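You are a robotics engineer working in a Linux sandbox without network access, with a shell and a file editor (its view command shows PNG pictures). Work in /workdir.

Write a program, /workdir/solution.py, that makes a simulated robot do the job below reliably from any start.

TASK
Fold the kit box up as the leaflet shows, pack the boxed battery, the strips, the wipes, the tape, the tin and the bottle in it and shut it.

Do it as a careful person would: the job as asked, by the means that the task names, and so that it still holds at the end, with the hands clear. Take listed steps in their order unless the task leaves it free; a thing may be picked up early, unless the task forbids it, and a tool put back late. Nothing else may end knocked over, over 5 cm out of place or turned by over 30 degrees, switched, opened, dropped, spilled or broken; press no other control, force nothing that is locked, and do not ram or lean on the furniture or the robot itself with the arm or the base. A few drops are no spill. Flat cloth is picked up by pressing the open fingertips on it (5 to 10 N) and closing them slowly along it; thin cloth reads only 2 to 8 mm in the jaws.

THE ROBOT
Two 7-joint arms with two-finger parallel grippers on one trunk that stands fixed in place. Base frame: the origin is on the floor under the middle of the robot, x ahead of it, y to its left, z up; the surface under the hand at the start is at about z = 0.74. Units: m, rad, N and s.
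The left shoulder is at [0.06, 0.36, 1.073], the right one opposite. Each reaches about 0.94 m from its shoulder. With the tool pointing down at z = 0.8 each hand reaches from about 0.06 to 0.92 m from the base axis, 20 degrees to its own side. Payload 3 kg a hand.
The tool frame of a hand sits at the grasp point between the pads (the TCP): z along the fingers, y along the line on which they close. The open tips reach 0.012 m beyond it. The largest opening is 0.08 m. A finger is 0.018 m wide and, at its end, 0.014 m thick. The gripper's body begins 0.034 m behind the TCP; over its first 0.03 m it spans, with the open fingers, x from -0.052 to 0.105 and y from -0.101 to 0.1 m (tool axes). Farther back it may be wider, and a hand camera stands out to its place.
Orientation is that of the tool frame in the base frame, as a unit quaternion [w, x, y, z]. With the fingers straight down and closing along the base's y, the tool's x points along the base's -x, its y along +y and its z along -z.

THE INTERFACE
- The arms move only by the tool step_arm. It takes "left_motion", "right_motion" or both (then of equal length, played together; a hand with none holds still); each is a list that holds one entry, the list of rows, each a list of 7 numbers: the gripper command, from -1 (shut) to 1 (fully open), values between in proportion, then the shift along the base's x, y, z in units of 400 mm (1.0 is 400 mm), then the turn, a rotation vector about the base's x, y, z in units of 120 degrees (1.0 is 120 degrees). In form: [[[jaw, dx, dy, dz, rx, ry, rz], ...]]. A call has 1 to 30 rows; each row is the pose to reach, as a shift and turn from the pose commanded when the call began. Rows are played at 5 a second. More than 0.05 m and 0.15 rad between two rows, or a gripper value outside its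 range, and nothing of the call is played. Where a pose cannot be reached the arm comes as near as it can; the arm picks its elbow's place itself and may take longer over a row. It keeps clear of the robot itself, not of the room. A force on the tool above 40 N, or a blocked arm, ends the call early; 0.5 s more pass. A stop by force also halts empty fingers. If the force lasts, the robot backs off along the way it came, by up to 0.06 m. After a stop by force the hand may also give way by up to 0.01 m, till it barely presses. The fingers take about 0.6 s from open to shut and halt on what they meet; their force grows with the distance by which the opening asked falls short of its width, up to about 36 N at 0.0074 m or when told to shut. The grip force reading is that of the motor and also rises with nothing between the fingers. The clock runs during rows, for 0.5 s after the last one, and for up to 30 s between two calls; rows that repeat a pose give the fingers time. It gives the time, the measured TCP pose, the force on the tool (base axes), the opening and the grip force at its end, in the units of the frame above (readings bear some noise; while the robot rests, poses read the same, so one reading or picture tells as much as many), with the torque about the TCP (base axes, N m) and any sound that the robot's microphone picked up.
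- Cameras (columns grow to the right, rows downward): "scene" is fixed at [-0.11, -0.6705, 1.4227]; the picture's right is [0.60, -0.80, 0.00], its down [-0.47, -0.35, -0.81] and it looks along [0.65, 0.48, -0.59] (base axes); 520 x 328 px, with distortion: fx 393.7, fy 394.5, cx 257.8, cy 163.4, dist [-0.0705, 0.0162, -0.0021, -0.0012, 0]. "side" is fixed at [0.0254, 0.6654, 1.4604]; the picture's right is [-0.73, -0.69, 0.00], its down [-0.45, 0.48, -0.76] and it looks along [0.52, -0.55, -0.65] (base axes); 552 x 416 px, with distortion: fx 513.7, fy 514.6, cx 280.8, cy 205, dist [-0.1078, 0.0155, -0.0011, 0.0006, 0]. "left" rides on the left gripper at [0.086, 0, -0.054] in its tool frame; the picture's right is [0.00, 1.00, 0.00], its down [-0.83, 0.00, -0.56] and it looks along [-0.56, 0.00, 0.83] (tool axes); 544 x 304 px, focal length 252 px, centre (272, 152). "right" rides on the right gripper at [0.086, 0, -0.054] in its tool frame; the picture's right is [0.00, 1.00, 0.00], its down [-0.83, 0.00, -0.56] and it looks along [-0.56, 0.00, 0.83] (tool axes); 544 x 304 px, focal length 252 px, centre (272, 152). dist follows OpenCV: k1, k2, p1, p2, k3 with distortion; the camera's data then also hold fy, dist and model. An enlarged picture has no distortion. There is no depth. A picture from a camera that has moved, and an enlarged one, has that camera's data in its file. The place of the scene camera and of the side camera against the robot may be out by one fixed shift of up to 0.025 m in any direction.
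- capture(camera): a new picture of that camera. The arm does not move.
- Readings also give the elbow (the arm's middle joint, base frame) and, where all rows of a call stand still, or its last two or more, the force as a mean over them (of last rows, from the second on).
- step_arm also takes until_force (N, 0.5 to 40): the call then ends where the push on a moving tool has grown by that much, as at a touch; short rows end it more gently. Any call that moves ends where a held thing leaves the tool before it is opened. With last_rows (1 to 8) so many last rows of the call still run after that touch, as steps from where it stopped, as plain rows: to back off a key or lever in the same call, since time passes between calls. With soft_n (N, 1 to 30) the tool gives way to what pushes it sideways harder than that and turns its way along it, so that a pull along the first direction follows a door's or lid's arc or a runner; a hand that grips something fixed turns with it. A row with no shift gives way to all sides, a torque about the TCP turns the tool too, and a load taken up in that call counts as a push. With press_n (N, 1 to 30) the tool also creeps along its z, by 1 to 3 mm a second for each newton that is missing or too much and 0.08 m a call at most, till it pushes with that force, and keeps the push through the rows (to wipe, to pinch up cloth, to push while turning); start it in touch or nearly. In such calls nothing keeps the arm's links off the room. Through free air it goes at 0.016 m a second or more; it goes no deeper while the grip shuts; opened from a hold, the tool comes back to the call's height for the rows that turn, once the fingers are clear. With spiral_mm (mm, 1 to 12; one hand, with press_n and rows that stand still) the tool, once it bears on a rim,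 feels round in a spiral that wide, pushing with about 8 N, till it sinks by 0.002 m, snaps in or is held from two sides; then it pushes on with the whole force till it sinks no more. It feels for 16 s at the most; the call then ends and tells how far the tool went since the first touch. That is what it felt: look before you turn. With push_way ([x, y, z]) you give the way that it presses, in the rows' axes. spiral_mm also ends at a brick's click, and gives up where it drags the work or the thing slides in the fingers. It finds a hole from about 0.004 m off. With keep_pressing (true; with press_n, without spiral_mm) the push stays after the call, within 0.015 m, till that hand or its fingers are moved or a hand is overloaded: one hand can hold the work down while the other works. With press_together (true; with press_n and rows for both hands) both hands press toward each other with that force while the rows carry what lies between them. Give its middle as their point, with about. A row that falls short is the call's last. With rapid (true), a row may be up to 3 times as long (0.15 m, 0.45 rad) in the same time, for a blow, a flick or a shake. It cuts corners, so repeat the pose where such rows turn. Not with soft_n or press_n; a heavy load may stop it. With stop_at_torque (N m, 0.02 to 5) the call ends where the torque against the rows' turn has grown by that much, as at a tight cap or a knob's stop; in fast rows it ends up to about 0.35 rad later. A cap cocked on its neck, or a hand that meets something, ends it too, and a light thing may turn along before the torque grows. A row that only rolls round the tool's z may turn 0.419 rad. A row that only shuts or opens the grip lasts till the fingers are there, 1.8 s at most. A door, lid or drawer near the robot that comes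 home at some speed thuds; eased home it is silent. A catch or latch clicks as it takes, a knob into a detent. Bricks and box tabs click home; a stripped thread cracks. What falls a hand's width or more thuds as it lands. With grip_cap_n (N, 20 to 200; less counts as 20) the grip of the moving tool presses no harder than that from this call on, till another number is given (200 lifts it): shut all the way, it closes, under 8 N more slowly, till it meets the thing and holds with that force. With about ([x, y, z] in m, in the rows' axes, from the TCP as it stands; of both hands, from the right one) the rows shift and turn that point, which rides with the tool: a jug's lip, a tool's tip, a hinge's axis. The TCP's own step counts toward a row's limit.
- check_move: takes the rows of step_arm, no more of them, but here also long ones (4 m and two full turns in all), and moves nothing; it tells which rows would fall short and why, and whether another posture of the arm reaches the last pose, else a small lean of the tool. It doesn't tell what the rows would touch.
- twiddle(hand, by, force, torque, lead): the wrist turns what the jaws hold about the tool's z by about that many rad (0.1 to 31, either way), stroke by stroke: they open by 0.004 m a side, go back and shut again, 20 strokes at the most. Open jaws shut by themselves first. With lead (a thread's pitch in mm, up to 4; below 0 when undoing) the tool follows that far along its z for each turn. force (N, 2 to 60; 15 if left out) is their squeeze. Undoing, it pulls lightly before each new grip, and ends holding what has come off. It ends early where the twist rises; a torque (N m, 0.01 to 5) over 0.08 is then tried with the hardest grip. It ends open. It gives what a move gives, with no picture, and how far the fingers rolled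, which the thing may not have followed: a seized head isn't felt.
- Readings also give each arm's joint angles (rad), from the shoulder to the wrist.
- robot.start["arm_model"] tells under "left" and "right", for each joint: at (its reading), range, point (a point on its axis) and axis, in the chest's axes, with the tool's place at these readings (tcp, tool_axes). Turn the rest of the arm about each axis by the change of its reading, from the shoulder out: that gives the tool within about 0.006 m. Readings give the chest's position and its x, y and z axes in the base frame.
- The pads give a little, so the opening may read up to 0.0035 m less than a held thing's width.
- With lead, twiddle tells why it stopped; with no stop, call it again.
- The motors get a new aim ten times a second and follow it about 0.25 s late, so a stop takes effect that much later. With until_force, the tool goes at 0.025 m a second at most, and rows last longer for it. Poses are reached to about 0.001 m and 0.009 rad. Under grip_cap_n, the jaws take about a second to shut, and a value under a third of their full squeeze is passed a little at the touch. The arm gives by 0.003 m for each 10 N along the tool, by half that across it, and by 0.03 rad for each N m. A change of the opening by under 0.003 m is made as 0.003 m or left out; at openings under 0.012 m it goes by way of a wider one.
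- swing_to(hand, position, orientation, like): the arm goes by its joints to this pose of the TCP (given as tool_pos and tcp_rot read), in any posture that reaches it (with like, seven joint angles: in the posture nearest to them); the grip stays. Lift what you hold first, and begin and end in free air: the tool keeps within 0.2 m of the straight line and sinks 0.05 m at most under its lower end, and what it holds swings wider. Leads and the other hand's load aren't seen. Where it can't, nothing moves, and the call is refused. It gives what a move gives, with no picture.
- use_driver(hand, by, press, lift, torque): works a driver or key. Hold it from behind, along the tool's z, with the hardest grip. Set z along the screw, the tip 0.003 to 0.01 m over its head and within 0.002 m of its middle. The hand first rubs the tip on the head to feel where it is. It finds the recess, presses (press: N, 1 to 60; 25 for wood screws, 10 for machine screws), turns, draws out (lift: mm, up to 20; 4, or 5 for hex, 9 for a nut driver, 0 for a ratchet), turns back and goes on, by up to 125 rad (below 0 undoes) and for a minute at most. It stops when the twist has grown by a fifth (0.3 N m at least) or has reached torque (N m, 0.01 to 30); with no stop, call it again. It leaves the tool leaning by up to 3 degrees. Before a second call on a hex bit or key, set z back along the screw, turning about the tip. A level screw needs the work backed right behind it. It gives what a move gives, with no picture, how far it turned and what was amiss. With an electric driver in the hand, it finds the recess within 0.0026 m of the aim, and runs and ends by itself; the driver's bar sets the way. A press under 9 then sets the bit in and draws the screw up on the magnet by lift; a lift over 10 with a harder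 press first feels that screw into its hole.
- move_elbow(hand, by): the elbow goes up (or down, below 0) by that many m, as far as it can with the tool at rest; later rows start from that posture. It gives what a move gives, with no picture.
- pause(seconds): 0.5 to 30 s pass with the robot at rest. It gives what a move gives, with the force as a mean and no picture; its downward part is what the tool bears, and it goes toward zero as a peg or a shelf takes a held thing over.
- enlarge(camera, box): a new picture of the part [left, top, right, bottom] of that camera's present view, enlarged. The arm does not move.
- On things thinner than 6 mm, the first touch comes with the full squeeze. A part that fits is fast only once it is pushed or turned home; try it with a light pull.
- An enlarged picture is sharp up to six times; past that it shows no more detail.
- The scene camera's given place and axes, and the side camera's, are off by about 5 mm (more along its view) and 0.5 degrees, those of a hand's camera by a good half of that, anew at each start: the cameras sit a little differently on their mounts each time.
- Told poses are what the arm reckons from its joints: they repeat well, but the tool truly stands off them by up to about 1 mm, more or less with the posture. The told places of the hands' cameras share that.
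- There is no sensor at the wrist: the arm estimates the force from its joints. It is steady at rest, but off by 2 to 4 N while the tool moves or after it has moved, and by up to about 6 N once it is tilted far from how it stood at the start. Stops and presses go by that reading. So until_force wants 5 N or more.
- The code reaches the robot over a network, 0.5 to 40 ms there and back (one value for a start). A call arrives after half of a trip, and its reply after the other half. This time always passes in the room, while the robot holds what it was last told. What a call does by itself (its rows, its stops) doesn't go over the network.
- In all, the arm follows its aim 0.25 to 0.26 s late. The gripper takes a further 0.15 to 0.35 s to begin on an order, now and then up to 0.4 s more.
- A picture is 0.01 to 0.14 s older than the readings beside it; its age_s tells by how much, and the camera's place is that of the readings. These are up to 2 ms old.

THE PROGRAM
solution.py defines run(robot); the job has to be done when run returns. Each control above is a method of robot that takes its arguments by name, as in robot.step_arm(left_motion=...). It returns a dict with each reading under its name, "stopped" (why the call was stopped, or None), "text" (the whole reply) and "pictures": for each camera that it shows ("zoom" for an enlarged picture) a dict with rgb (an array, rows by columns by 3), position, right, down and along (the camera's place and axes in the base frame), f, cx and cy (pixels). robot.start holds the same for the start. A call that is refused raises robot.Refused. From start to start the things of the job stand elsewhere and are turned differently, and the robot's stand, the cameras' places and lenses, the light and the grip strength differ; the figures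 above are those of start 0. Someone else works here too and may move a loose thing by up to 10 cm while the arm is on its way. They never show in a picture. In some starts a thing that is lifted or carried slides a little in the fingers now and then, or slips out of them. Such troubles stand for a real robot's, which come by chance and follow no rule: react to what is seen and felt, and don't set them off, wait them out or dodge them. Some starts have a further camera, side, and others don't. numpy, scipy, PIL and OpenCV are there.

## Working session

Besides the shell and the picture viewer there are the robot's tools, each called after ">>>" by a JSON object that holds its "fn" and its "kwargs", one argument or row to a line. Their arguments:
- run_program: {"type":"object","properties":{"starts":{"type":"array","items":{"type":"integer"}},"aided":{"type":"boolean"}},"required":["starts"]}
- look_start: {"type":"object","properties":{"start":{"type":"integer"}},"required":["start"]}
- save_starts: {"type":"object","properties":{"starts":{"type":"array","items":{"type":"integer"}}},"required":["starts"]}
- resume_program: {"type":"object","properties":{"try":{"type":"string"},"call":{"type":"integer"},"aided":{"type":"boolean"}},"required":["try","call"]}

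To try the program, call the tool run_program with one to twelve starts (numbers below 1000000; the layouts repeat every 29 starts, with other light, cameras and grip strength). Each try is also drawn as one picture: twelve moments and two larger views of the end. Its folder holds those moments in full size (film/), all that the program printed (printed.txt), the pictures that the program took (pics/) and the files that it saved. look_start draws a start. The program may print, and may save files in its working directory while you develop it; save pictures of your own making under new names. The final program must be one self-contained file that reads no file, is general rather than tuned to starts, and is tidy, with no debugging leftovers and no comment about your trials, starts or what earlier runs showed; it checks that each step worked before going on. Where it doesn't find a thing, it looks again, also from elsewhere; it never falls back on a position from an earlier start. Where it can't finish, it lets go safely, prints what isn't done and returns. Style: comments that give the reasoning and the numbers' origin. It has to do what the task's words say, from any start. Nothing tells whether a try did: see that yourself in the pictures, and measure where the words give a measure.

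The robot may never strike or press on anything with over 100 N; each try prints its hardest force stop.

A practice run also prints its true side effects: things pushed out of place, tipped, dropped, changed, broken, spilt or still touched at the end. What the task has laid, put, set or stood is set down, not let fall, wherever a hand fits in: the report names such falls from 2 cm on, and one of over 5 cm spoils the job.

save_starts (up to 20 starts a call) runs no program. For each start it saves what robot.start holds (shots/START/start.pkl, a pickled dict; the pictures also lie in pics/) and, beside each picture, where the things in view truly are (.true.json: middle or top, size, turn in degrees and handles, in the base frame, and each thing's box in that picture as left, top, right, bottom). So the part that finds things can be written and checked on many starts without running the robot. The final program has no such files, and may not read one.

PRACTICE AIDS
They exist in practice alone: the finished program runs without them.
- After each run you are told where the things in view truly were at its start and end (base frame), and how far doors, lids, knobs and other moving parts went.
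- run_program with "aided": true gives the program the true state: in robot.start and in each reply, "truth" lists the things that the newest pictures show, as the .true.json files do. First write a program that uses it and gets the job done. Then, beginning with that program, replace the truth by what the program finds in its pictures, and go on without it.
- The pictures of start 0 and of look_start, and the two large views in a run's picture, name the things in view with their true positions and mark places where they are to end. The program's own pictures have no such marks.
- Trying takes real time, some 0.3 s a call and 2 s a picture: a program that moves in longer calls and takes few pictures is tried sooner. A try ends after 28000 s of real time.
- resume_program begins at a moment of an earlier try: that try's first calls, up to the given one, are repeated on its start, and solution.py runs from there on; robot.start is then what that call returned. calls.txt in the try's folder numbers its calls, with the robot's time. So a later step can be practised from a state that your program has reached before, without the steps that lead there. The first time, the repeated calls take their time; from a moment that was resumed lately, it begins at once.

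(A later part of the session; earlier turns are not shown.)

```bash
cd /workdir; ls dev; wc -l dev/core.py dev/dbg.py dev/vision.py dev/things.py dev/plan.py dev/job.py dev/x*.py; cat dev/mk.sh; cat dev/final.py
```

```text
allmock.sh
chunks.py
cm.py
core.py
core_v1.py
d1.py
d2.py
d3.py
data.py
dbg.py
ears.py
f1.py
final.py
head.py
j1.py
job.py
job_v1.py
job_v2a.py
job_v2b.py
job_v3_straddle.py
job_v4.py
l.sh
last.sh
layouts.py
lg.sh
lib0.py
mk.sh
mock.py
mont.py
ortho.py
overview.py
p.py
packopt.py
packopt2.py
piv.py
plan.py
solution_082.py
sv.py
t1.py
t10.py
t11.py
t12.py
t13.py
t14.py
t15.py
t16.py
t17.py
t18.py
t19.py
t2.py
t20.py
t21.py
t3.py
t4.py
t5.py
t6.py
t7.py
t8.py
t9.py
things.py
tl.py
tt.py
vision.py
x.py
x1.py
x2.py
x3.py
x4.py
x5.py
x6.py
x7.py
xc.py
xc2.py
xd.py
xw.py
   273 dev/core.py
   146 dev/dbg.py
   255 dev/vision.py
   259 dev/things.py
   120 dev/plan.py
  1122 dev/job.py
     3 dev/x.py
    17 dev/x1.py
    24 dev/x2.py
    14 dev/x3.py
    21 dev/x4.py
    30 dev/x5.py
    15 dev/x6.py
    12 dev/x7.py
    15 dev/xc.py
    24 dev/xc2.py
    27 dev/xd.py
     3 dev/xw.py
  2380 total
#!/bin/bash
cd /workdir; cat dev/core.py dev/dbg.py dev/vision.py dev/things.py dev/plan.py dev/job.py dev/x.py > solution.py; python3 -c "exec(open('solution.py').read())"; python3 -m pyflakes solution.py 2>/dev/null | grep -i undefined; date +%T
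"""builds the clean solution.py"""
import re
s=open('/workdir/dev/head.py').read()
for f in ('core','vision','things','plan','job'):
    for l in open(f'/workdir/dev/{f}.py'):
        if l.rstrip().endswith('# DEV'): continue
        s+=re.sub(r'^(\s*)#F ',r'\1',l)
s=s.rstrip('\n')+'\n\n\ndef run(robot):\n    Job(robot).work()\n'
assert not re.search(r'\b(log|show|seen|keep|item_seen|peek|zoom)\(',s) and 'DEV' not in s
open('/workdir/solution.py','w').write(s)
exec(compile(s,'solution.py','exec'),{})
print(len(s.splitlines()),'lines; longest',max(map(len,s.splitlines())))
```

```bash
cd /workdir; cat dev/core.py
```

```text
import collections
import contextlib
import itertools
import re

import cv2
import numpy as np
from scipy.spatial.transform import Rotation

DEG = np.pi / 180
UP = np.array([0.0, 0.0, 1.0])
TIP = np.array([0.0, 0.0, 12.0])
WRIST = 207.0
TABLE = 740.0
CARD = 3.0
HANDS = ('left', 'right')
SHOULDERS = {'left': np.array([60.0, 360.0]), 'right': np.array([60.0, -360.0])}


class Upset(Exception):
    """Something is not as expected: the hands let go, look again and repeat the step."""


# ---------------------------------------------------------------- geometry

def sin(a):
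    return np.sin(a * DEG)


def cos(a):
    return np.cos(a * DEG)


def wrap(a, period=360):
    return (a + period / 2) % period - period / 2


def heading(a):
    return np.array([cos(a), sin(a), 0.0])


def bearing(way):
    return np.arctan2(way[1], way[0]) / DEG


def turn(axis, degrees):
    return cv2.Rodrigues(np.array(axis, float) * degrees * DEG)[0]


def attitude(camera, lean=0.0, toward=0.0):
    """Fingers down, the camera side facing `camera`; the hand's top then leans `toward` (headings, degrees)."""
    x = heading(camera)
    return turn(heading(toward + 90), lean) @ np.column_stack([x, np.cross(-UP, x), -UP])


def block(xs, ys, zs):
    return np.array(list(itertools.product(xs, ys, zs)), float)


class Frame:
    """The box's own axes: u toward the robot, v toward the lid, w up from the table."""

    def __init__(self, x, y, yaw, mirror=False):
        self.origin, self.yaw, self.mirror = np.array([x, y, TABLE]), yaw, mirror
        self.axes = turn(UP, yaw) @ np.diag([-1.0 if mirror else 1.0, 1, 1])
        self.flip = np.diag([1, -1.0 if mirror else 1.0, 1])

    def point(self, p):
        return self.origin + np.array(p, float) @ self.axes.T

    def local(self, p):
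        return (np.array(p, float) - self.origin) @ self.axes

    def way(self, d):
        return [float(a) for a in self.axes @ np.array(d, float)]

    def pose(self, p, R, part=TIP):
        """The TCP pose that puts the tool's point `part` at p."""
        return self.point(np.array(p, float) - R @ np.array(part, float)), self.axes @ R @ self.flip

    def unpose(self, pose, part=TIP):
        R = self.axes.T @ pose[1] @ self.flip
        return self.local(pose[0]) + R @ np.array(part, float), R


# ---------------------------------------------------------------- the hands

def other(hand):
    return HANDS[hand == 'left']


def nearest_hand(p):
    return min(HANDS, key=lambda hand: np.linalg.norm(p[:2] - SHOULDERS[hand]))


def hand_blocks(opening):
    """The hand as blocks (x range, y range, lowest z) in tool axes: the fingers, which thicken upward, and then
    the body, the plug box, the camera and the wrist."""
    gap = opening / 2
    fingers = [(-9, 9, *sorted((s * gap, s * (gap + thick))), z) for s in (1, -1) for thick, z in ((14, 12), (20, -10), (27, -22))]
    return np.array(fingers + [(-31, 31, -101, 101, -34), (-54, -30, -16, 16, -47), (30, 105, -16, 16, -50), (-55, 55, -55, 55, -115)])


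def hand_corners(p, R):
    """Points on the lower edges of the hand whose fingertips are at p."""
    corners = [block((x0, x1), np.linspace(y0, y1, 2 + int((y1 - y0) / 60)), (z,)) for x0, x1, y0, y1, z in hand_blocks(0)]
    return (np.vstack(corners) - TIP) @ R.T + p


def gap_to(points, pose, blocks):
    """How far the points stay from the blocks, which go on upward because the hand comes from above."""
    q = ((points - pose[0]) @ pose[1])[:, None]
    x0, x1, y0, y1, z = blocks.T
    return np.maximum.reduce([x0 - q[..., 0], q[..., 0] - x1, y0 - q[..., 1], q[..., 1] - y1, q[..., 2] - z]).min(initial=500)


def tool_pose(reading, hand):
    w, x, y, z = reading[hand + '_tcp_rot']
    return np.array(reading[hand + '_tool_pos']) * 1000, Rotation.from_quat([x, y, z, w]).as_matrix()


def wrist_roll(hand, pose):
    """The last joint's angle for this pose, counted from the middle of its range, which goes 164 degrees either way."""
    return wrap(bearing(pose[1][:, 0]) - bearing(pose[0][:2] - SHOULDERS[hand]) - (135 if hand == 'left' else 225))


def stretch(hand, pose):
    """How far the wrist is from the shoulder's axis, and how near it may come before the elbow is folded right up."""
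    wrist = pose[0] - WRIST * pose[1][:, 2]
    # Folded up, the arm keeps joint 6 200 mm from the shoulder, and the hand's axis lies 88 mm beyond that joint.
    return np.linalg.norm(wrist[:2] - SHOULDERS[hand]), 88 + np.sqrt(max(204 ** 2 - (wrist[2] - 1073) ** 2, 135 ** 2))


def eased(hand, p, R, margin):
    """The pose, leaning away from the shoulder about the fingertips if it is too near for the arm."""
    reach, least = stretch(hand, (p, R))
    lean = turn(heading(bearing(p[:2] - SHOULDERS[hand]) + 90), np.clip(least + margin - reach, 0, 110) / (WRIST + TIP[2]) / DEG)
    return p + R @ TIP - lean @ R @ TIP, lean @ R


def robot_parts(reading):
    """Convex bodies around the fingers, hands and wrists, to be left out of the pictures."""
    parts = []
    for hand in HANDS:
        (p, R), gap = tool_pose(reading, hand), reading[hand + '_opening'] * 500
        own = [np.vstack([block((-9, 9), (s * gap, s * (gap + 14)), (low,)), block((-9, 9), (s * gap, s * (gap + thick)), (high,))])
               for s in (1, -1) for low, high, thick in ((12, -9, 14), (-6, -36, 27))]
        own += [block((-54, 31), (-102, 102), (-36, -115)), block((-50, 50), (-50, 50), (-115, -260))]
        parts += [corners @ R.T + p for corners in own]
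    return parts


class Arms:
    """Plays poses (base frame; position, rotation and perhaps an opening) and keeps track of what was commanded."""

    def __init__(self, robot):
        self.robot, self.last = robot, robot.start
        self.aim = {hand: self.pose(hand) for hand in HANDS}
        self.jaw = {hand: self.opening(hand) for hand in HANDS}
        self.unsure, self.clicks, self.cramped = set(), 0, 0

    def pose(self, hand):
        return tool_pose(self.last, hand)

    def opening(self, hand):
        return self.last[hand + '_opening'] * 1000

    def force(self, hand):
        return np.array(self.last[hand + '_wrist_force'], float)

    def rolled(self, hand):
        """The last joint's reading, counted like `wrist_roll`."""
        return (self.last[hand + '_joint angles'][6] / DEG + 45) * (1 if hand == 'left' else -1)

    def holds(self, hand):
        """Fingers that have lost their load read no force until they meet."""
        return self.opening(hand) > 10 and self.last[hand + '_finger_force'] > 6

    def route(self, hand, poses, opening=None, step=40.0, twist=8.0, margin=0):
        """Rows through the poses, at most `step` mm and `twist` degrees apart."""
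        (p0, R0), rows, jaw = self.aim[hand], [], self.jaw[hand] if opening is None else opening
        rolled = self.rolled(hand)
        for p, R, *more in poses:
            jaw = more[0] if more else jaw
            # A roll may have to go the long way round, to stay within the last joint's range.
            roll = wrap(bearing(R[:, 0]) - bearing(R0[:, 0]))
            if abs(roll) > 30:
                roll += 360 * round((wrist_roll(hand, (p, R)) - rolled - roll) / 360)
            rolled += roll
            tilt = Rotation.from_matrix(turn(UP, -roll) @ R @ R0.T).as_rotvec() / DEG
            n = int(max(1, np.ceil(np.linalg.norm(p - p0) / step), np.ceil(np.hypot(roll, np.linalg.norm(tilt)) / twist)))
            for n in (n, 2 * n, 4 * n):
                way = [eased(hand, p0 + (p - p0) * k, turn(UP, roll * k) @ turn(tilt, k) @ R0, margin + self.cramped) for k in np.arange(n + 1) / n]
                if all(np.trace(a[1].T @ b[1]) > 1 + 2 * cos(8.4) for a, b in zip(way, way[1:])):
                    break
            # The first lean for a greater margin takes rows of its own.
            first = Rotation.from_matrix(way[0][1] @ R0.T).as_rotvec() / DEG * (not rows)
            m = int(np.linalg.norm(first) / 8 + 0.99)
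            rows += [(p0 + (way[0][0] - p0) * k, turn(first, k) @ R0, jaw) for k in np.arange(1, m + 1) / max(m, 1)]
            rows += [(*pose, jaw) for pose in way[1:]]
            p0, R0 = p, R
        return rows

    def play(self, routes, may_stop=False, carrying=False, **options):
        """Plays each hand's rows. A stop is an upset, unless it may stop: then the answer tells whether it got through."""
        n, done, slips = max(map(len, routes.values())), 0, 0
        routes = {hand: rows + rows[-1:] * (n - len(rows)) for hand, rows in routes.items()}
        while done < n:
            end, motions = min(n, done + 30), {}
            for hand, rows in routes.items():
                p0, R0 = self.aim[hand]
                motions[hand] = np.array([[np.clip(jaw / 40 - 1, -1, 1), *(p - p0) / 400,
                                           *Rotation.from_matrix(R @ R0.T).as_rotvec() / (120 * DEG)] for p, R, jaw in rows[done:end]])
                end = min([end, *done + np.flatnonzero(abs(motions[hand][:, 1:]).max(1) > 0.99)])
            self.last = self.robot.step_arm(**{hand + '_motion': [rows[:end - done].tolist()] for hand, rows in motions.items()}, **options)
            self.clicks += sum(line.count('click') for line in self.last['text'].splitlines() if line.startswith('heard'))
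            why = self.last['stopped'] or ('out of reach' if 'out of reach' in self.last['text'] else None)
            if re.search(r'4[\d, ]* at its end', self.last['text']):
                # The elbow is folded right up, in a posture that needs more room than most.
                self.cramped = min(self.cramped + 10, 40)
            for hand, rows in routes.items():
                p, R, self.jaw[hand] = rows[end - 1]
                if 'press_n' in options:
                    # The press has crept along its way; the aim lies 1 mm beyond the tool for each 4 N.
                    way = np.array(options['push_way'])
                    p = p + way * (way @ (self.pose(hand)[0] - p) - 0.25 * way @ self.force(hand))
                self.aim[hand] = self.pose(hand) if why else (p, R)
                if why or 'press_n' in options:
                    self.unsure.add(hand)
            if why and 'left the tool' in why and not carrying and slips < 6:
                # A finger that slides off a panel it pushes reads like a lost load: go on from that row.
                row = re.search(r'row (\d+)', why)
                end, slips = done + (int(row.group(1)) - 1 if row else 0), slips + 1
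            elif why and (why == 'out of reach' or not may_stop):
                raise Upset(why)
            elif why:
                return False
            done = end
        return True

    def move(self, hand, *poses, opening=None, step=40.0, twist=8.0, free=False, **options):
        through = self.play({hand: self.route(hand, poses or [self.aim[hand]], opening, step, twist)}, **options)
        if free and through:
            self.resync(hand)
        return through

    def press(self, hand, poses, force, way, **options):
        return self.move(hand, *poses, press_n=force, push_way=way, **options)

    def go(self, poses, **options):
        """Moves through free air with one hand or both, and stands still long enough for a sharp picture."""
        self.play({hand: self.route(hand, way + way[-1:] * 2, margin=20) for hand, way in poses.items()}, **options)
        for hand in poses:
            self.resync(hand)

    def resync(self, hand):
        """In free air the tool stands where it is commanded, which a press or a stop has left unknown."""
        if hand in self.unsure or np.linalg.norm(self.pose(hand)[0] - self.aim[hand][0]) > 1.5:
            self.aim[hand] = self.pose(hand)
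            self.unsure.discard(hand)

    def unwind(self, hand):
        """Near the trunk the shoulder's first and third joints wind up against each other, which costs reach later."""
        joints = self.last[hand + '_joint angles']
        if abs(joints[2]) > 0.7:
            with contextlib.suppress(self.robot.Refused):
                self.last = self.robot.swing_to(hand=hand, position=self.last[hand + '_tool_pos'], orientation=self.last[hand + '_tcp_rot'],
                                                like=[0.6, -0.3, 0, joints[3], 0, 1.0, 0.6])
                log('   unwound', hand, np.round(joints, 1), np.round(self.last[hand + '_joint angles'], 1))  # DEV
                self.aim[hand] = self.pose(hand)

    def pause(self, seconds):
        self.last = self.robot.pause(seconds=seconds)
```

```bash
cd /workdir; cat dev/things.py; cat dev/plan.py
```

```text
# ---------------------------------------------------------------- the things to pack

# Length, width and height, and the colour that gives each away.
ITEMS = {'battery': (102, 48, 17, 'black'), 'strips': (70, 40, 16, 'purple'), 'wipes': (58, 46, 18, 'green'),
         'tape': (44, 44, 20, 'orange'), 'tin': (40, 40, 18, 'white'), 'bottle': (70, 30, 18, 'blue')}
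ROUND = ('tape', 'tin')
# Only an item that has fallen has a tilt, which is a rotation in its own axes.
Spot = collections.namedtuple('Spot', 'middle yaw score tilt', defaults=[None])


def item_axes(spot):
    """The ways of the item's length, width and height."""
    return turn(UP, spot.yaw) @ (np.eye(3) if spot.tilt is None else spot.tilt)


def footprints(name, yaw):
    """The item's convex parts seen from above, about its middle; the bottle is a body and a cap."""
    length, width = ITEMS[name][:2]
    if name in ROUND:
        return [np.array([heading(a) * width / 2 for a in range(0, 360, 15)])]
    parts = ((-35, 15, 15), (15, 35, 7)) if name == 'bottle' else ((-length / 2, length / 2, width / 2),)
    return [block((a, b), (-half, half), (0,)) @ turn(UP, yaw).T for a, b, half in parts]


def item_points(name, spot):
    """Points all over the item's top, closer together than a finger is thick."""
    length, width, height, _ = ITEMS[name]
    points = block(*[np.linspace(-size / 2, size / 2, size // 10 + 2) for size in (length, width)], (0,))
    if name in ROUND:
        points /= np.maximum(np.linalg.norm(points, axis=1, keepdims=True) * 2 / width, 1)
    return points @ item_axes(spot).T + spot.middle + UP * height / 2


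def colours(view):
    if view.colours is None:
        r, g, b = cv2.split(view.rgb)
        light, plain = view.light + 0.1, np.ptp(view.rgb, axis=2) < 0.13
        view.colours = dict(black=plain & (view.light < 0.53), dark=plain & (view.light < 0.68),
                            purple=np.minimum(r, b) - g > 0.1 * light, green=g - np.maximum(r, b) > 0.14 * light,
                            orange=(view.warmth > 0.66 * light) & (r - g > 0.33 * light), blue=(b - g > 0.22 * light) & (g > r),
                            white=(view.light > 1.33) & (abs(view.warmth) < 0.2 * light), glare=view.light > 1.55)
    return view.colours


def filled(mask, convex=False):
    """The mask with its cracks closed and its holes filled."""
    mask = cv2.morphologyEx(np.uint8(mask), cv2.MORPH_CLOSE, np.ones((3 + 2 * convex,) * 2, np.uint8))
    for outline in cv2.findContours(mask, cv2.RETR_EXTERNAL, cv2.CHAIN_APPROX_SIMPLE)[0]:
        cv2.fillPoly(mask, [cv2.convexHull(outline) if convex else outline], 1)
    return mask


def fit_item(view, name, evidence, middle, yaws, cell, reach):
    """Slides the item's outline over the picture as seen from above on the level of the item's top."""
    length, _, height, _ = ITEMS[name]
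    top = middle + UP * height / 2
    shrink = 1 - height / (view.place[2] - top[2] + height)
    slant = (view.place - top)[:2] * (1 - shrink)
    n, m = int((length * 0.56 + min(np.linalg.norm(slant), 45) + 6) / cell), int(reach / cell)
    steps = np.arange(-n - m, n + m + 1) * cell
    plan = view.plan(evidence, top[0] + steps, top[1] + steps, top[2])
    best, rim = Spot(middle, 0, -1), np.ones((2 * round(4.4 / cell) + 1,) * 2, np.uint8)
    for yaw in yaws:
        face, body = np.zeros((2, 2 * n + 1, 2 * n + 1), np.uint8)
        for part in footprints(name, yaw):
            for image, corners in ((face, part[:, :2]), (body, np.vstack([part[:, :2], part[:, :2] * shrink + slant]))):
                cv2.fillConvexPoly(image, cv2.convexHull(np.int32((corners[:, ::-1] / cell + n) * 16)), 1, shift=4)
        # The sides of the tin and the bottle are about as grey as the table, so they tell nothing.
        inside, around = face if name in ('tin', 'bottle') else body, cv2.dilate(body, rim) - body
        score = cv2.matchTemplate(plan, np.float32(inside / inside.sum() - around / max(around.sum(), 1)), cv2.TM_CCORR) / 2
        i, j = np.unravel_index(score.argmax(), score.shape)
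        if score[i, j] > best.score:
            best = Spot(middle + np.array([i - m, j - m, 0]) * cell, yaw, float(score[i, j]))
    return best


def marks(view, name, key):
    """The patches of the item's colour, and all that may be part of it."""
    has = colours(view)
    # The cartons bear white print and an orange stripe; the tape's top may be lost in glare.
    main = (has[key] | has['glare'] & ~has['white'] if name == 'tape' else has[key]) & view.free
    more = False if name in ROUND else has['white'] if name == 'bottle' else has['orange'] | has['white']
    seeds = filled(main, convex=key in ('orange', 'purple', 'green', 'dark'))
    return seeds, filled(seeds | more & view.free)


def find_item(view, name, level, near=None, radius=np.inf, key=None):
    """Every place where the picture shows the item lying on the given level, with a score of up to 1."""
    length, width, height = ITEMS[name][:3]
    key = key or ITEMS[name][3]
    seeds, whole = marks(view, name, key)
    evidence = np.where(whole, 1, -1) * view.free
    _, _, stats, centres = cv2.connectedComponentsWithStats(seeds)
    spots = []
    for area, centre in zip(stats[1:, 4], centres[1:]):
        middle = view.ground(centre, level + height / 2)
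        size = area * (view.depth(middle) / view.f) ** 3 * view.f / (view.place[2] - middle[2]) / (300 if key == 'blue' else length * width)
        if area < 12 or not 0.3 < size < 4 or near is not None and np.linalg.norm((middle - near)[:2]) > radius + length / 2:
            continue
        turns = [0] if name in ROUND else np.arange(0, 360 if name == 'bottle' else 180, 10)
        spot = fit_item(view, name, evidence, middle, turns, 2.5, 35)
        for span in (6, 2) if spot.score > 0.35 else ():
            turns = [0] if name in ROUND else spot.yaw + np.linspace(-span, span, 5)
            spot = fit_item(view, name, evidence, spot.middle, turns, 0.8, 5)
        steps, top = np.arange(-38, 39, 2.0), spot.middle + UP * height / 2
        if name != 'tin' or view.plan(colours(view)['blue'], top[0] + steps, top[1] + steps, top[2]).mean() < 0.005:
            spots.append(spot)
    # Black turns to dark grey in a reflection, but shadows are dark grey too: the better of both readings counts.
    spots = sorted(spots + (find_item(view, name, level, near, radius, 'dark') if key == 'black' else []), key=lambda s: -s.score)
    return [spot for k, spot in enumerate(spots) if all(np.linalg.norm(spot.middle - s.middle) > 25 for s in spots[:k])]


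def agree(views, name, level, possible):
    """Where the pictures agree that the item lies: look-alikes on another level shift from view to view."""
    spots = [(spot, view) for view in views for spot in find_item(view, name, level) if spot.score > 0.45 and possible(spot.middle)]
    best = (-1, None)
    for spot, _ in spots:
        group = [(other, view) for other, view in spots if np.linalg.norm(other.middle - spot.middle) < 14]
        weight = sum(other.score - 0.55 - np.linalg.norm(other.middle - spot.middle) / 150 for other, _ in group)
        if weight > best[0] and any(other.score > 0.7 for other, _ in group):
            best = weight, max(group, key=lambda g: g[0].score - np.linalg.norm(g[0].middle - g[1].place) / 2000)[0]
    return best[1]


def silhouette(view, name, card):
    """1 where the picture shows the item's colours, -1 where it doesn't, and 0 where the robot is in the way."""
    has, (seeds, whole) = colours(view), marks(view, name, ITEMS[name][3])
    if name == 'tape':
        # The cartons' stripes are of the same orange, but thin.
        whole = cv2.morphologyEx(filled(has['orange'] | has['glare'] & ~has['white']), cv2.MORPH_OPEN, np.ones((5, 5), np.uint8))
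    elif name in ('tin', 'bottle'):
        # Against card, their tops stand out even where they are only grey.
        grey = (np.ptp(view.rgb, axis=2) < 0.22 * view.light) & (view.light > 0.8)
        whole = filled(whole | grey & cv2.erode(view.cover(card), np.ones((5, 5), np.uint8)))
    else:
        whole = (whole | (view.light < 0.3) * (name == 'battery')) & cv2.dilate(seeds, np.ones((11, 11), np.uint8))
    return np.where(whole, 1, -1) * view.free


def find_fallen(views, name, near, card, possible):
    """The pose of an item that may lie any way up and on top of things: there its shape covers its colours in all the pictures."""
    images, steps, spots = [silhouette(view, name, card) for view in views], np.arange(-360, 361, 6.0), []
    cells = block(near[0] + steps, near[1] + steps, TABLE + np.arange(9, 75, 8)).reshape(len(steps), -1, 3)
    votes = sum(view.read(cv2.blur(np.float32(image > 0), (9, 9)), view.pixel(cells)) for view, image in zip(views, images))
    votes = votes * possible(cells) - np.linalg.norm(cells - np.r_[near[:2], TABLE], axis=2) / 1000
    for _ in range(5):
        middle = cells.reshape(-1, 3)[votes.argmax()]
        if votes.max() > 0.5:
            spots.append(fit_fallen(views, images, name, middle, card))
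        votes[np.linalg.norm(cells - middle, axis=2) < 45] = 0
    return max(spots, key=lambda spot: spot.score - np.linalg.norm(spot.middle - near) / 1500, default=None)


def fit_fallen(views, images, name, middle, card):
    """Tries the item flat and on edge about this place, and improves the best poses by ever smaller steps."""
    windows, n, half = [], 60, UP * ITEMS[name][2] / 2
    for view, image in zip(views, images):
        def between(corners):
            normal = corners[len(corners) // 2] - corners[0]
            return (normal @ (middle - corners[0])) * (normal @ (view.place - corners[0])) < 0

        # Panels between the camera and the place may hide the item. The window has 1.5 mm to the pixel.
        image = np.where((image < 0) & (view.cover(filter(between, card), grow=1) > 0), 0, image)
        scale = 1.5 * view.f / max(view.depth(middle), 50)
        corner = view.pixel(middle) - n * scale
        windows.append((view, corner, scale, view.read(image, corner + scale * np.stack(np.meshgrid(*[np.arange(2 * n + 1)] * 2), -1))))
    # The tin's side mirrors its surroundings, and the bottle's is grey below its middle.
    parts = [np.vstack([part + half * {'tin': 0.8, 'bottle': 0}.get(name, -1), part + half]) for part in footprints(name, 0)]
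    body = np.vstack([part + half * s for part in footprints(name, 0) for s in (1, -1)])

    def shapes(p, R):
        for view, corner, scale, image in windows:
            shape = np.zeros(image.shape, np.uint8)
            for part in parts:
                cv2.fillConvexPoly(shape, cv2.convexHull(np.int32((view.pixel(part @ R.T + p) - corner) / scale * 16)), 1, shift=4)
            yield shape, image

    def rated(p, R):
        # Nothing sinks into the table. Where the pictures leave it open, the item is taken to lie low and flat.
        R = R if R[2, 2] >= 0 else R @ turn([1, 0, 0], 180)
        foot, tilt = p[2] + (body @ R[2]).min() - TABLE, np.hypot(*R[2, :2])
        return sum(np.vdot(shape, image) for shape, image in shapes(p, R)) - max(2 * foot, -40 * foot) - 60 * tilt, p, R

    def improved(pose, step):
        for move in [*np.eye(6) * step, *np.eye(6) * -step] * 2:
            pose = max(pose, rated(pose[1] + move[:3], turn(move[3:], 2.5) @ pose[2]), key=lambda r: r[0])
        return pose

    poses = [rated(middle, turn(UP, yaw) @ turn([1, 0, 0], roll)) for roll in (0, 80) for yaw in range(0, 360, 45)]
    for step, kept in ((10, 16), (6, 8), (4, 4), (2.5, 3), (1.5, 2), (0.8, 1)):
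        poses = sorted([improved(pose, step) for pose in poses[:kept]], key=lambda r: -r[0])
    _, p, R = poses[0]
    # Like a flat item's, the score sets the inside against the surroundings; a shape that is mostly hidden counts for less.
    inside = np.concatenate([image[shape > 0] for shape, image in shapes(p, R)])
    around = np.concatenate([image[cv2.dilate(shape, np.ones((9, 9), np.uint8)) > shape] for shape, image in shapes(p, R)])
    score = (inside.sum() / max(abs(inside).sum(), 0.3 * len(inside), 1) - around.sum() / max(abs(around).sum(), 1)) / 2
    return Spot(p, bearing(R[:, 0]), score, turn(UP, -bearing(R[:, 0])) @ R)


# ---------------------------------------------------------------- the room

class Leaflet:
    """The leaflet's stand: a wedge, 193 mm deep and 265 mm high, behind the foot of its printed face."""

    def __init__(self, a, b, level):
        self.half, self.middle = np.linalg.norm(b - a) / 2, np.r_[(a + b) / 2, level]
        self.axes = turn(UP, np.degrees(np.arctan2(*(b - a)[::-1])) - 90)

    def gap(self, points):
        """How far each point is from it, at least."""
        deep, aside, high = np.moveaxis((points - self.middle) @ self.axes, -1, 0)
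        slope = (abs(deep - 96.5) - 96.5 * (1 - high / 265)) * cos(20)
        return np.where((slope > 0) & (abs(aside) > self.half), np.hypot(slope, abs(aside) - self.half),
                        np.maximum(slope, abs(aside) - self.half))


def find_leaflet(views, box):
    """Seen from above, only the foot of the big white sheet lies at the same place in all the pictures."""
    level, cell = box.origin[2], 3.0
    xs, ys, points, votes = np.arange(box.origin[0], 1250, cell), np.arange(-650, 650, cell), [], 0
    for view in views:
        white = view.plan(filled((view.light > 1.33) & (abs(view.warmth) < 0.2 * view.light) & view.free), xs, ys, level) > 0.5
        white = cv2.morphologyEx(np.uint8(white), cv2.MORPH_OPEN, np.ones((3, 3), np.uint8))
        _, labels, stats, _ = cv2.connectedComponentsWithStats(white)
        sheet = (labels > 0) & (stats[labels, 4] * cell ** 2 > 8000)
        first, free = sheet.argmax(0), view.plan(view.free, xs, ys, level) > 0.99
        points += [(xs[i] - cell / 2, ys[j]) for j, i in enumerate(first) if i > 3 and free[i - 3, j]]
        votes = votes + np.where(sheet, 1, -1) * free
    points, best = np.array(points).reshape(-1, 2), []
    for angle in np.arange(-35, 35, 1.0) if len(points) else ():
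        across = points @ heading(angle)[:2]
        counts, bins = np.histogram(across, np.arange(0, 1500, 3))
        peak = bins[np.convolve(counts, [1, 1, 1], 'same').argmax()] + 1.5
        best = max(best, points[abs(across - peak) < 5], key=len)
    if len(best) < 60:
        return None
    # Seen edge-on, the sheet seems to go on beyond its foot. The foot is the 420 mm with the most votes just behind that line.
    line = np.polyfit(best[:, 1], best[:, 0], 1)
    votes = votes[np.clip(np.int32((np.polyval(line, ys) - xs[0]) / cell) + 3, 0, len(xs) - 1), np.arange(len(ys))]
    votes = np.convolve(votes, np.ones(round(420 / cell)), 'valid')
    likely = ys[np.flatnonzero(votes > 0.98 * votes.max())]
    return Leaflet(*[np.array([np.polyval(line, y), y]) for y in (likely[0], likely[-1] + 420)], level)


def find_table_edge(views, box):
    """The table's near edge, as (x at y = 0, slope): a long step in brightness, at the same place in all the pictures."""
    xs, ys = np.arange(190, box.origin[0] - 40, 2.0), np.arange(-560, 440, 5.0)
    steps, best = [], (0, None)
    for view in views:
        plain = cv2.erode(np.uint8(view.free & ~view.card), np.ones((5, 5), np.uint8))
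        light = np.where(view.plan(plain, xs, ys, box.origin[2]) > 0.99, view.plan(view.light, xs, ys, box.origin[2]), np.nan)
        steps.append(np.nan_to_num(np.clip(abs(light[4:] - light[:-4]) - 0.02, 0, 0.08)))
    for slope in np.arange(-0.1, 0.101, 0.01):
        shear = np.float32([[1, 0, 0], [-slope * 2.5, 1, -slope * ys[0] / 2]])
        score = sum(np.sqrt(cv2.warpAffine(step, shear, step.shape[::-1]).sum(1)) for step in steps)
        best = max(best, (score.max(), (xs[2 + score.argmax()], slope)), key=lambda b: b[0])
    return best[1]


def find_clutter(views, box, leaflet, edge, items):
    """Whatever else stands on the table, as columns of points: places where no picture shows the plain top."""
    xs, ys = np.arange(edge[0] + 30, 1000, 12.0), np.arange(-850, 750, 12.0)
    odd = seen = 0
    for view in views:
        free = view.plan(view.free, xs, ys, TABLE) > 0.99
        other = (np.ptp(view.rgb, axis=2) > 0.25 * view.light) | (abs(view.light - 1) > 0.35)
        odd, seen = odd + free * (view.plan(filled(other), xs, ys, TABLE) > 0.5), seen + free
    cells = block(xs, ys, (TABLE,))[((odd == seen) & (seen > 1)).ravel()]
    cells = cells[(leaflet.gap(cells) > 40) & (Floor({}).gap(box.local(cells)) > 25)]
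    for name, spot in items.items():
        cells = cells[np.linalg.norm(cells - spot.middle, axis=1) > ITEMS[name][0] * 0.6 + 25]
    return np.vstack([cells + UP * w for w in (20, 70, 130)])


# ---------------------------------------------------------------- making room

# Where the finger comes down beside each panel's free edge (u range, v range).
FINGER_ROOM = {'near side': ((156, 182), (-85, 85)), 'far side': ((-182, -156), (-85, 50)),
               'near wing': ((143, 176), (238, 286)), 'far wing': ((-169, -143), (192, 292)),
               'front': ((-16, 16), (-240, -194)), 'flap': ((-20, 20), (348, 378))}
# Where each step takes a hand (0: F, 1: B) farthest out and nearest to the leaflet: fingertips and camera's heading.
FAR_WORK = (('far side', 0, (-173, 35, 0), 0), ('far front ear', 0, (-108, -124, 20), -90), ('far back ear', 1, (-108, 124, 20), 90),
            ('near wing', 0, (-82, 140, 0), -90), ('far wing', 1, (-160, 276, 0), 0),
            ('lid', 0, (-60, 40, 10), -90), ('lid', 1, (-60, 40, 10), -90), ('lid', 1, (-40, -26, 10), 0))
# Where they come nearest to the shoulders.
NEAR_WORK = (('near front ear', 0, (108, -124, 0)), ('near wing', 1, (166, 274, 0)), ('lid', 1, (0, 300, 0)))
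# With the fingers straight down at the table, the wrist gets about 805 mm from the shoulder's axis.
REACH = 785


class Floor:
    """The part of the table that the box covers with these folds, and that the fingers need at the panels to be folded."""

    def __init__(self, folds=None, to_fold=()):
        free, origin = np.ones((400, 500), np.uint8), Frame(0, 0, 0)
        card = [] if folds is None else [origin.local(s) for s in solids(origin, folds)]
        for corners in card + [block(*FINGER_ROOM[n], (0,)) for n in to_fold if n in FINGER_ROOM]:
            cv2.fillConvexPoly(free, cv2.convexHull(np.int32(np.round(corners[:, 1::-1] / 2 + 200))), 0)
        self.map = np.minimum(cv2.distanceTransform(free, cv2.DIST_L2, 5), 500) * 2

    def gap(self, local):
        cell = np.clip(np.int32(np.round(local[..., :2] / 2 + 200)), 0, (399, 499))
        return self.map[cell[..., 0], cell[..., 1]]


def box_points(place, folds):
    """Points along all the panels' rims, and all over the back wall and the lid."""
    frames = unfold(place, folds)
    faces = [(name, block(range(-95, 96, 10), range(*vs, 10), (0,))) for name, vs in (('back', (95, 139)), ('lid', (145, 307)))]
    return np.vstack([points @ frames[name][0].T + frames[name][1] for name, points in [(n, RIMS[n][0]) for n in frames] + faces])


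def slide_way(start, goal, share):
    """Places (x, y, yaw) on the way from one to the other."""
    return start + (goal - start) * share


def plan_place(box, folds, to_fold, leaflet, edge, span, items, misses):
    """The best place to work on the box, away from those where the arms fell short, and the items that lie in the way."""
    square, may_move = 0 if box.mirror else 180, 'near side' not in to_fold
    now = np.r_[box.origin[:2], square + wrap(box.yaw - square)]
    places = np.vstack([now, block(np.arange(380, 650, 8), np.arange(-168, 170, 12), square + np.arange(-12, 13, 3)) if may_move else now])
    side = np.array([-1.0 if box.mirror else 1.0, 1])

    def spin(points, yaws):
        c, s = cos(yaws)[:, None], sin(yaws)[:, None]
        return np.stack([c * points[..., 0] - s * points[..., 1], s * points[..., 0] + c * points[..., 1]], -1)

    def placed(local, where=places):
        local = np.array(local, float)
        flat = spin(local[:, :2] * side, where[:, 2]) + where[:, None, :2]
        return np.concatenate([flat, np.broadcast_to(TABLE + local[:, 2:], flat.shape[:2] + (1,))], -1)

    def on_table(local):
        points = placed(local)
        return (points[..., 0] - edge[0] - edge[1] * points[..., 1]).min(1)

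    def short(value, needed, wanted):
        # The place that the box has is judged 6 mm more leniently, or it would be moved again and again.
        return 100 * (value + 6 * (np.arange(len(value)) == 0) < needed) + np.maximum(wanted - value, 0) / 12

    work = [(HANDS[int(k != box.mirror)], p, camera) for name, k, p, camera in FAR_WORK if name in to_fold]
    cost = short(leaflet.gap(placed(np.vstack([hand_corners(p, attitude(camera)) for _, p, camera in work]))).min(1), 10, 25)
    cost += short(on_table([(106, -89, 0), (106, 89, 0), (70, 300, 0)]), 10, 30)
    ends = placed([(0, -195, 0), (0, 340, 0)])[..., 1]
    cost += short(np.minimum(ends - span[0], span[1] - ends).min(1), -60, -20)
    for hand in HANDS:
        wrists = placed([p for mine, p, _ in work if mine == hand])[..., :2]
        cost += 1.5 * short(REACH - np.linalg.norm(wrists - SHOULDERS[hand], axis=2).max(1), 0, 60)
    for name, k, p in NEAR_WORK:
        reach = np.linalg.norm(placed([p])[:, 0, :2] - SHOULDERS[HANDS[int(k != box.mirror)]], axis=1)
        cost += 1.5 * short(reach, 266, 310) * (name in to_fold)
    # Turned too far one way, the arms would meet at the far side; the other way and close to the trunk, at the near wing.
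    askew = (places[:, 2] - square) * side[0]
    cost += 100 * (abs(askew - 5) > 11.5) + 30 * (askew > (places[:, 0] - 395) / 8) * ('near wing' in to_fold)
    cost += (askew / 8) ** 2 + ((places[:, 1] * side[0] - 50) / 80) ** 2
    # Close to its shoulder, B's wrist swings out into F's way to the far side.
    cost += 30 * (np.linalg.norm(places[:, :2] - SHOULDERS[HANDS[not box.mirror]], axis=1) < 510) * ('far side' in to_fold)
    cost += sum(60 * np.exp(-((places[:, :2] - miss[:2]) ** 2).sum(1) / 40 ** 2) for miss in misses)
    cost[0] -= 4 if 'far side' in to_fold else 10
    best = np.argsort(cost)[:1500]
    places, cost = places[best], cost[best]

    # Card that starts nearer than 8 mm to something must only not come any nearer.
    body, room, shares = Floor(folds), Floor(None, to_fold if may_move else to_fold[:1]), np.linspace(0, 1, 9)
    outline = box.local(box_points(box, folds))[::6]
    gaps = np.array([leaflet.gap(placed(outline, slide_way(now, places, k))).min(1) for k in shares])
    cost += 20 * np.maximum(np.minimum(gaps[0] - 1, 8) - gaps, 0).max(0)
    blocked = {}
    for name, spot in items.items():
        def gap(floor, where):
            return floor.gap(spin(item_points(name, spot)[:, :2] - where[:, None, :2], -where[:, 2]) * side).min(1)
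        gaps = np.array([gap(body, slide_way(now, places, k)) for k in shares])
        blocked[name] = (gaps.min(0) < np.clip(gaps[0] - 1, 1, 8)) & (best != 0) | (gap(room, places) < 4)
        cost += 5 * blocked[name]
    k = cost.argmin()
    return Frame(*places[k], box.mirror) if best[k] else box, [name for name in items if blocked[name][k]], cost[k]
```

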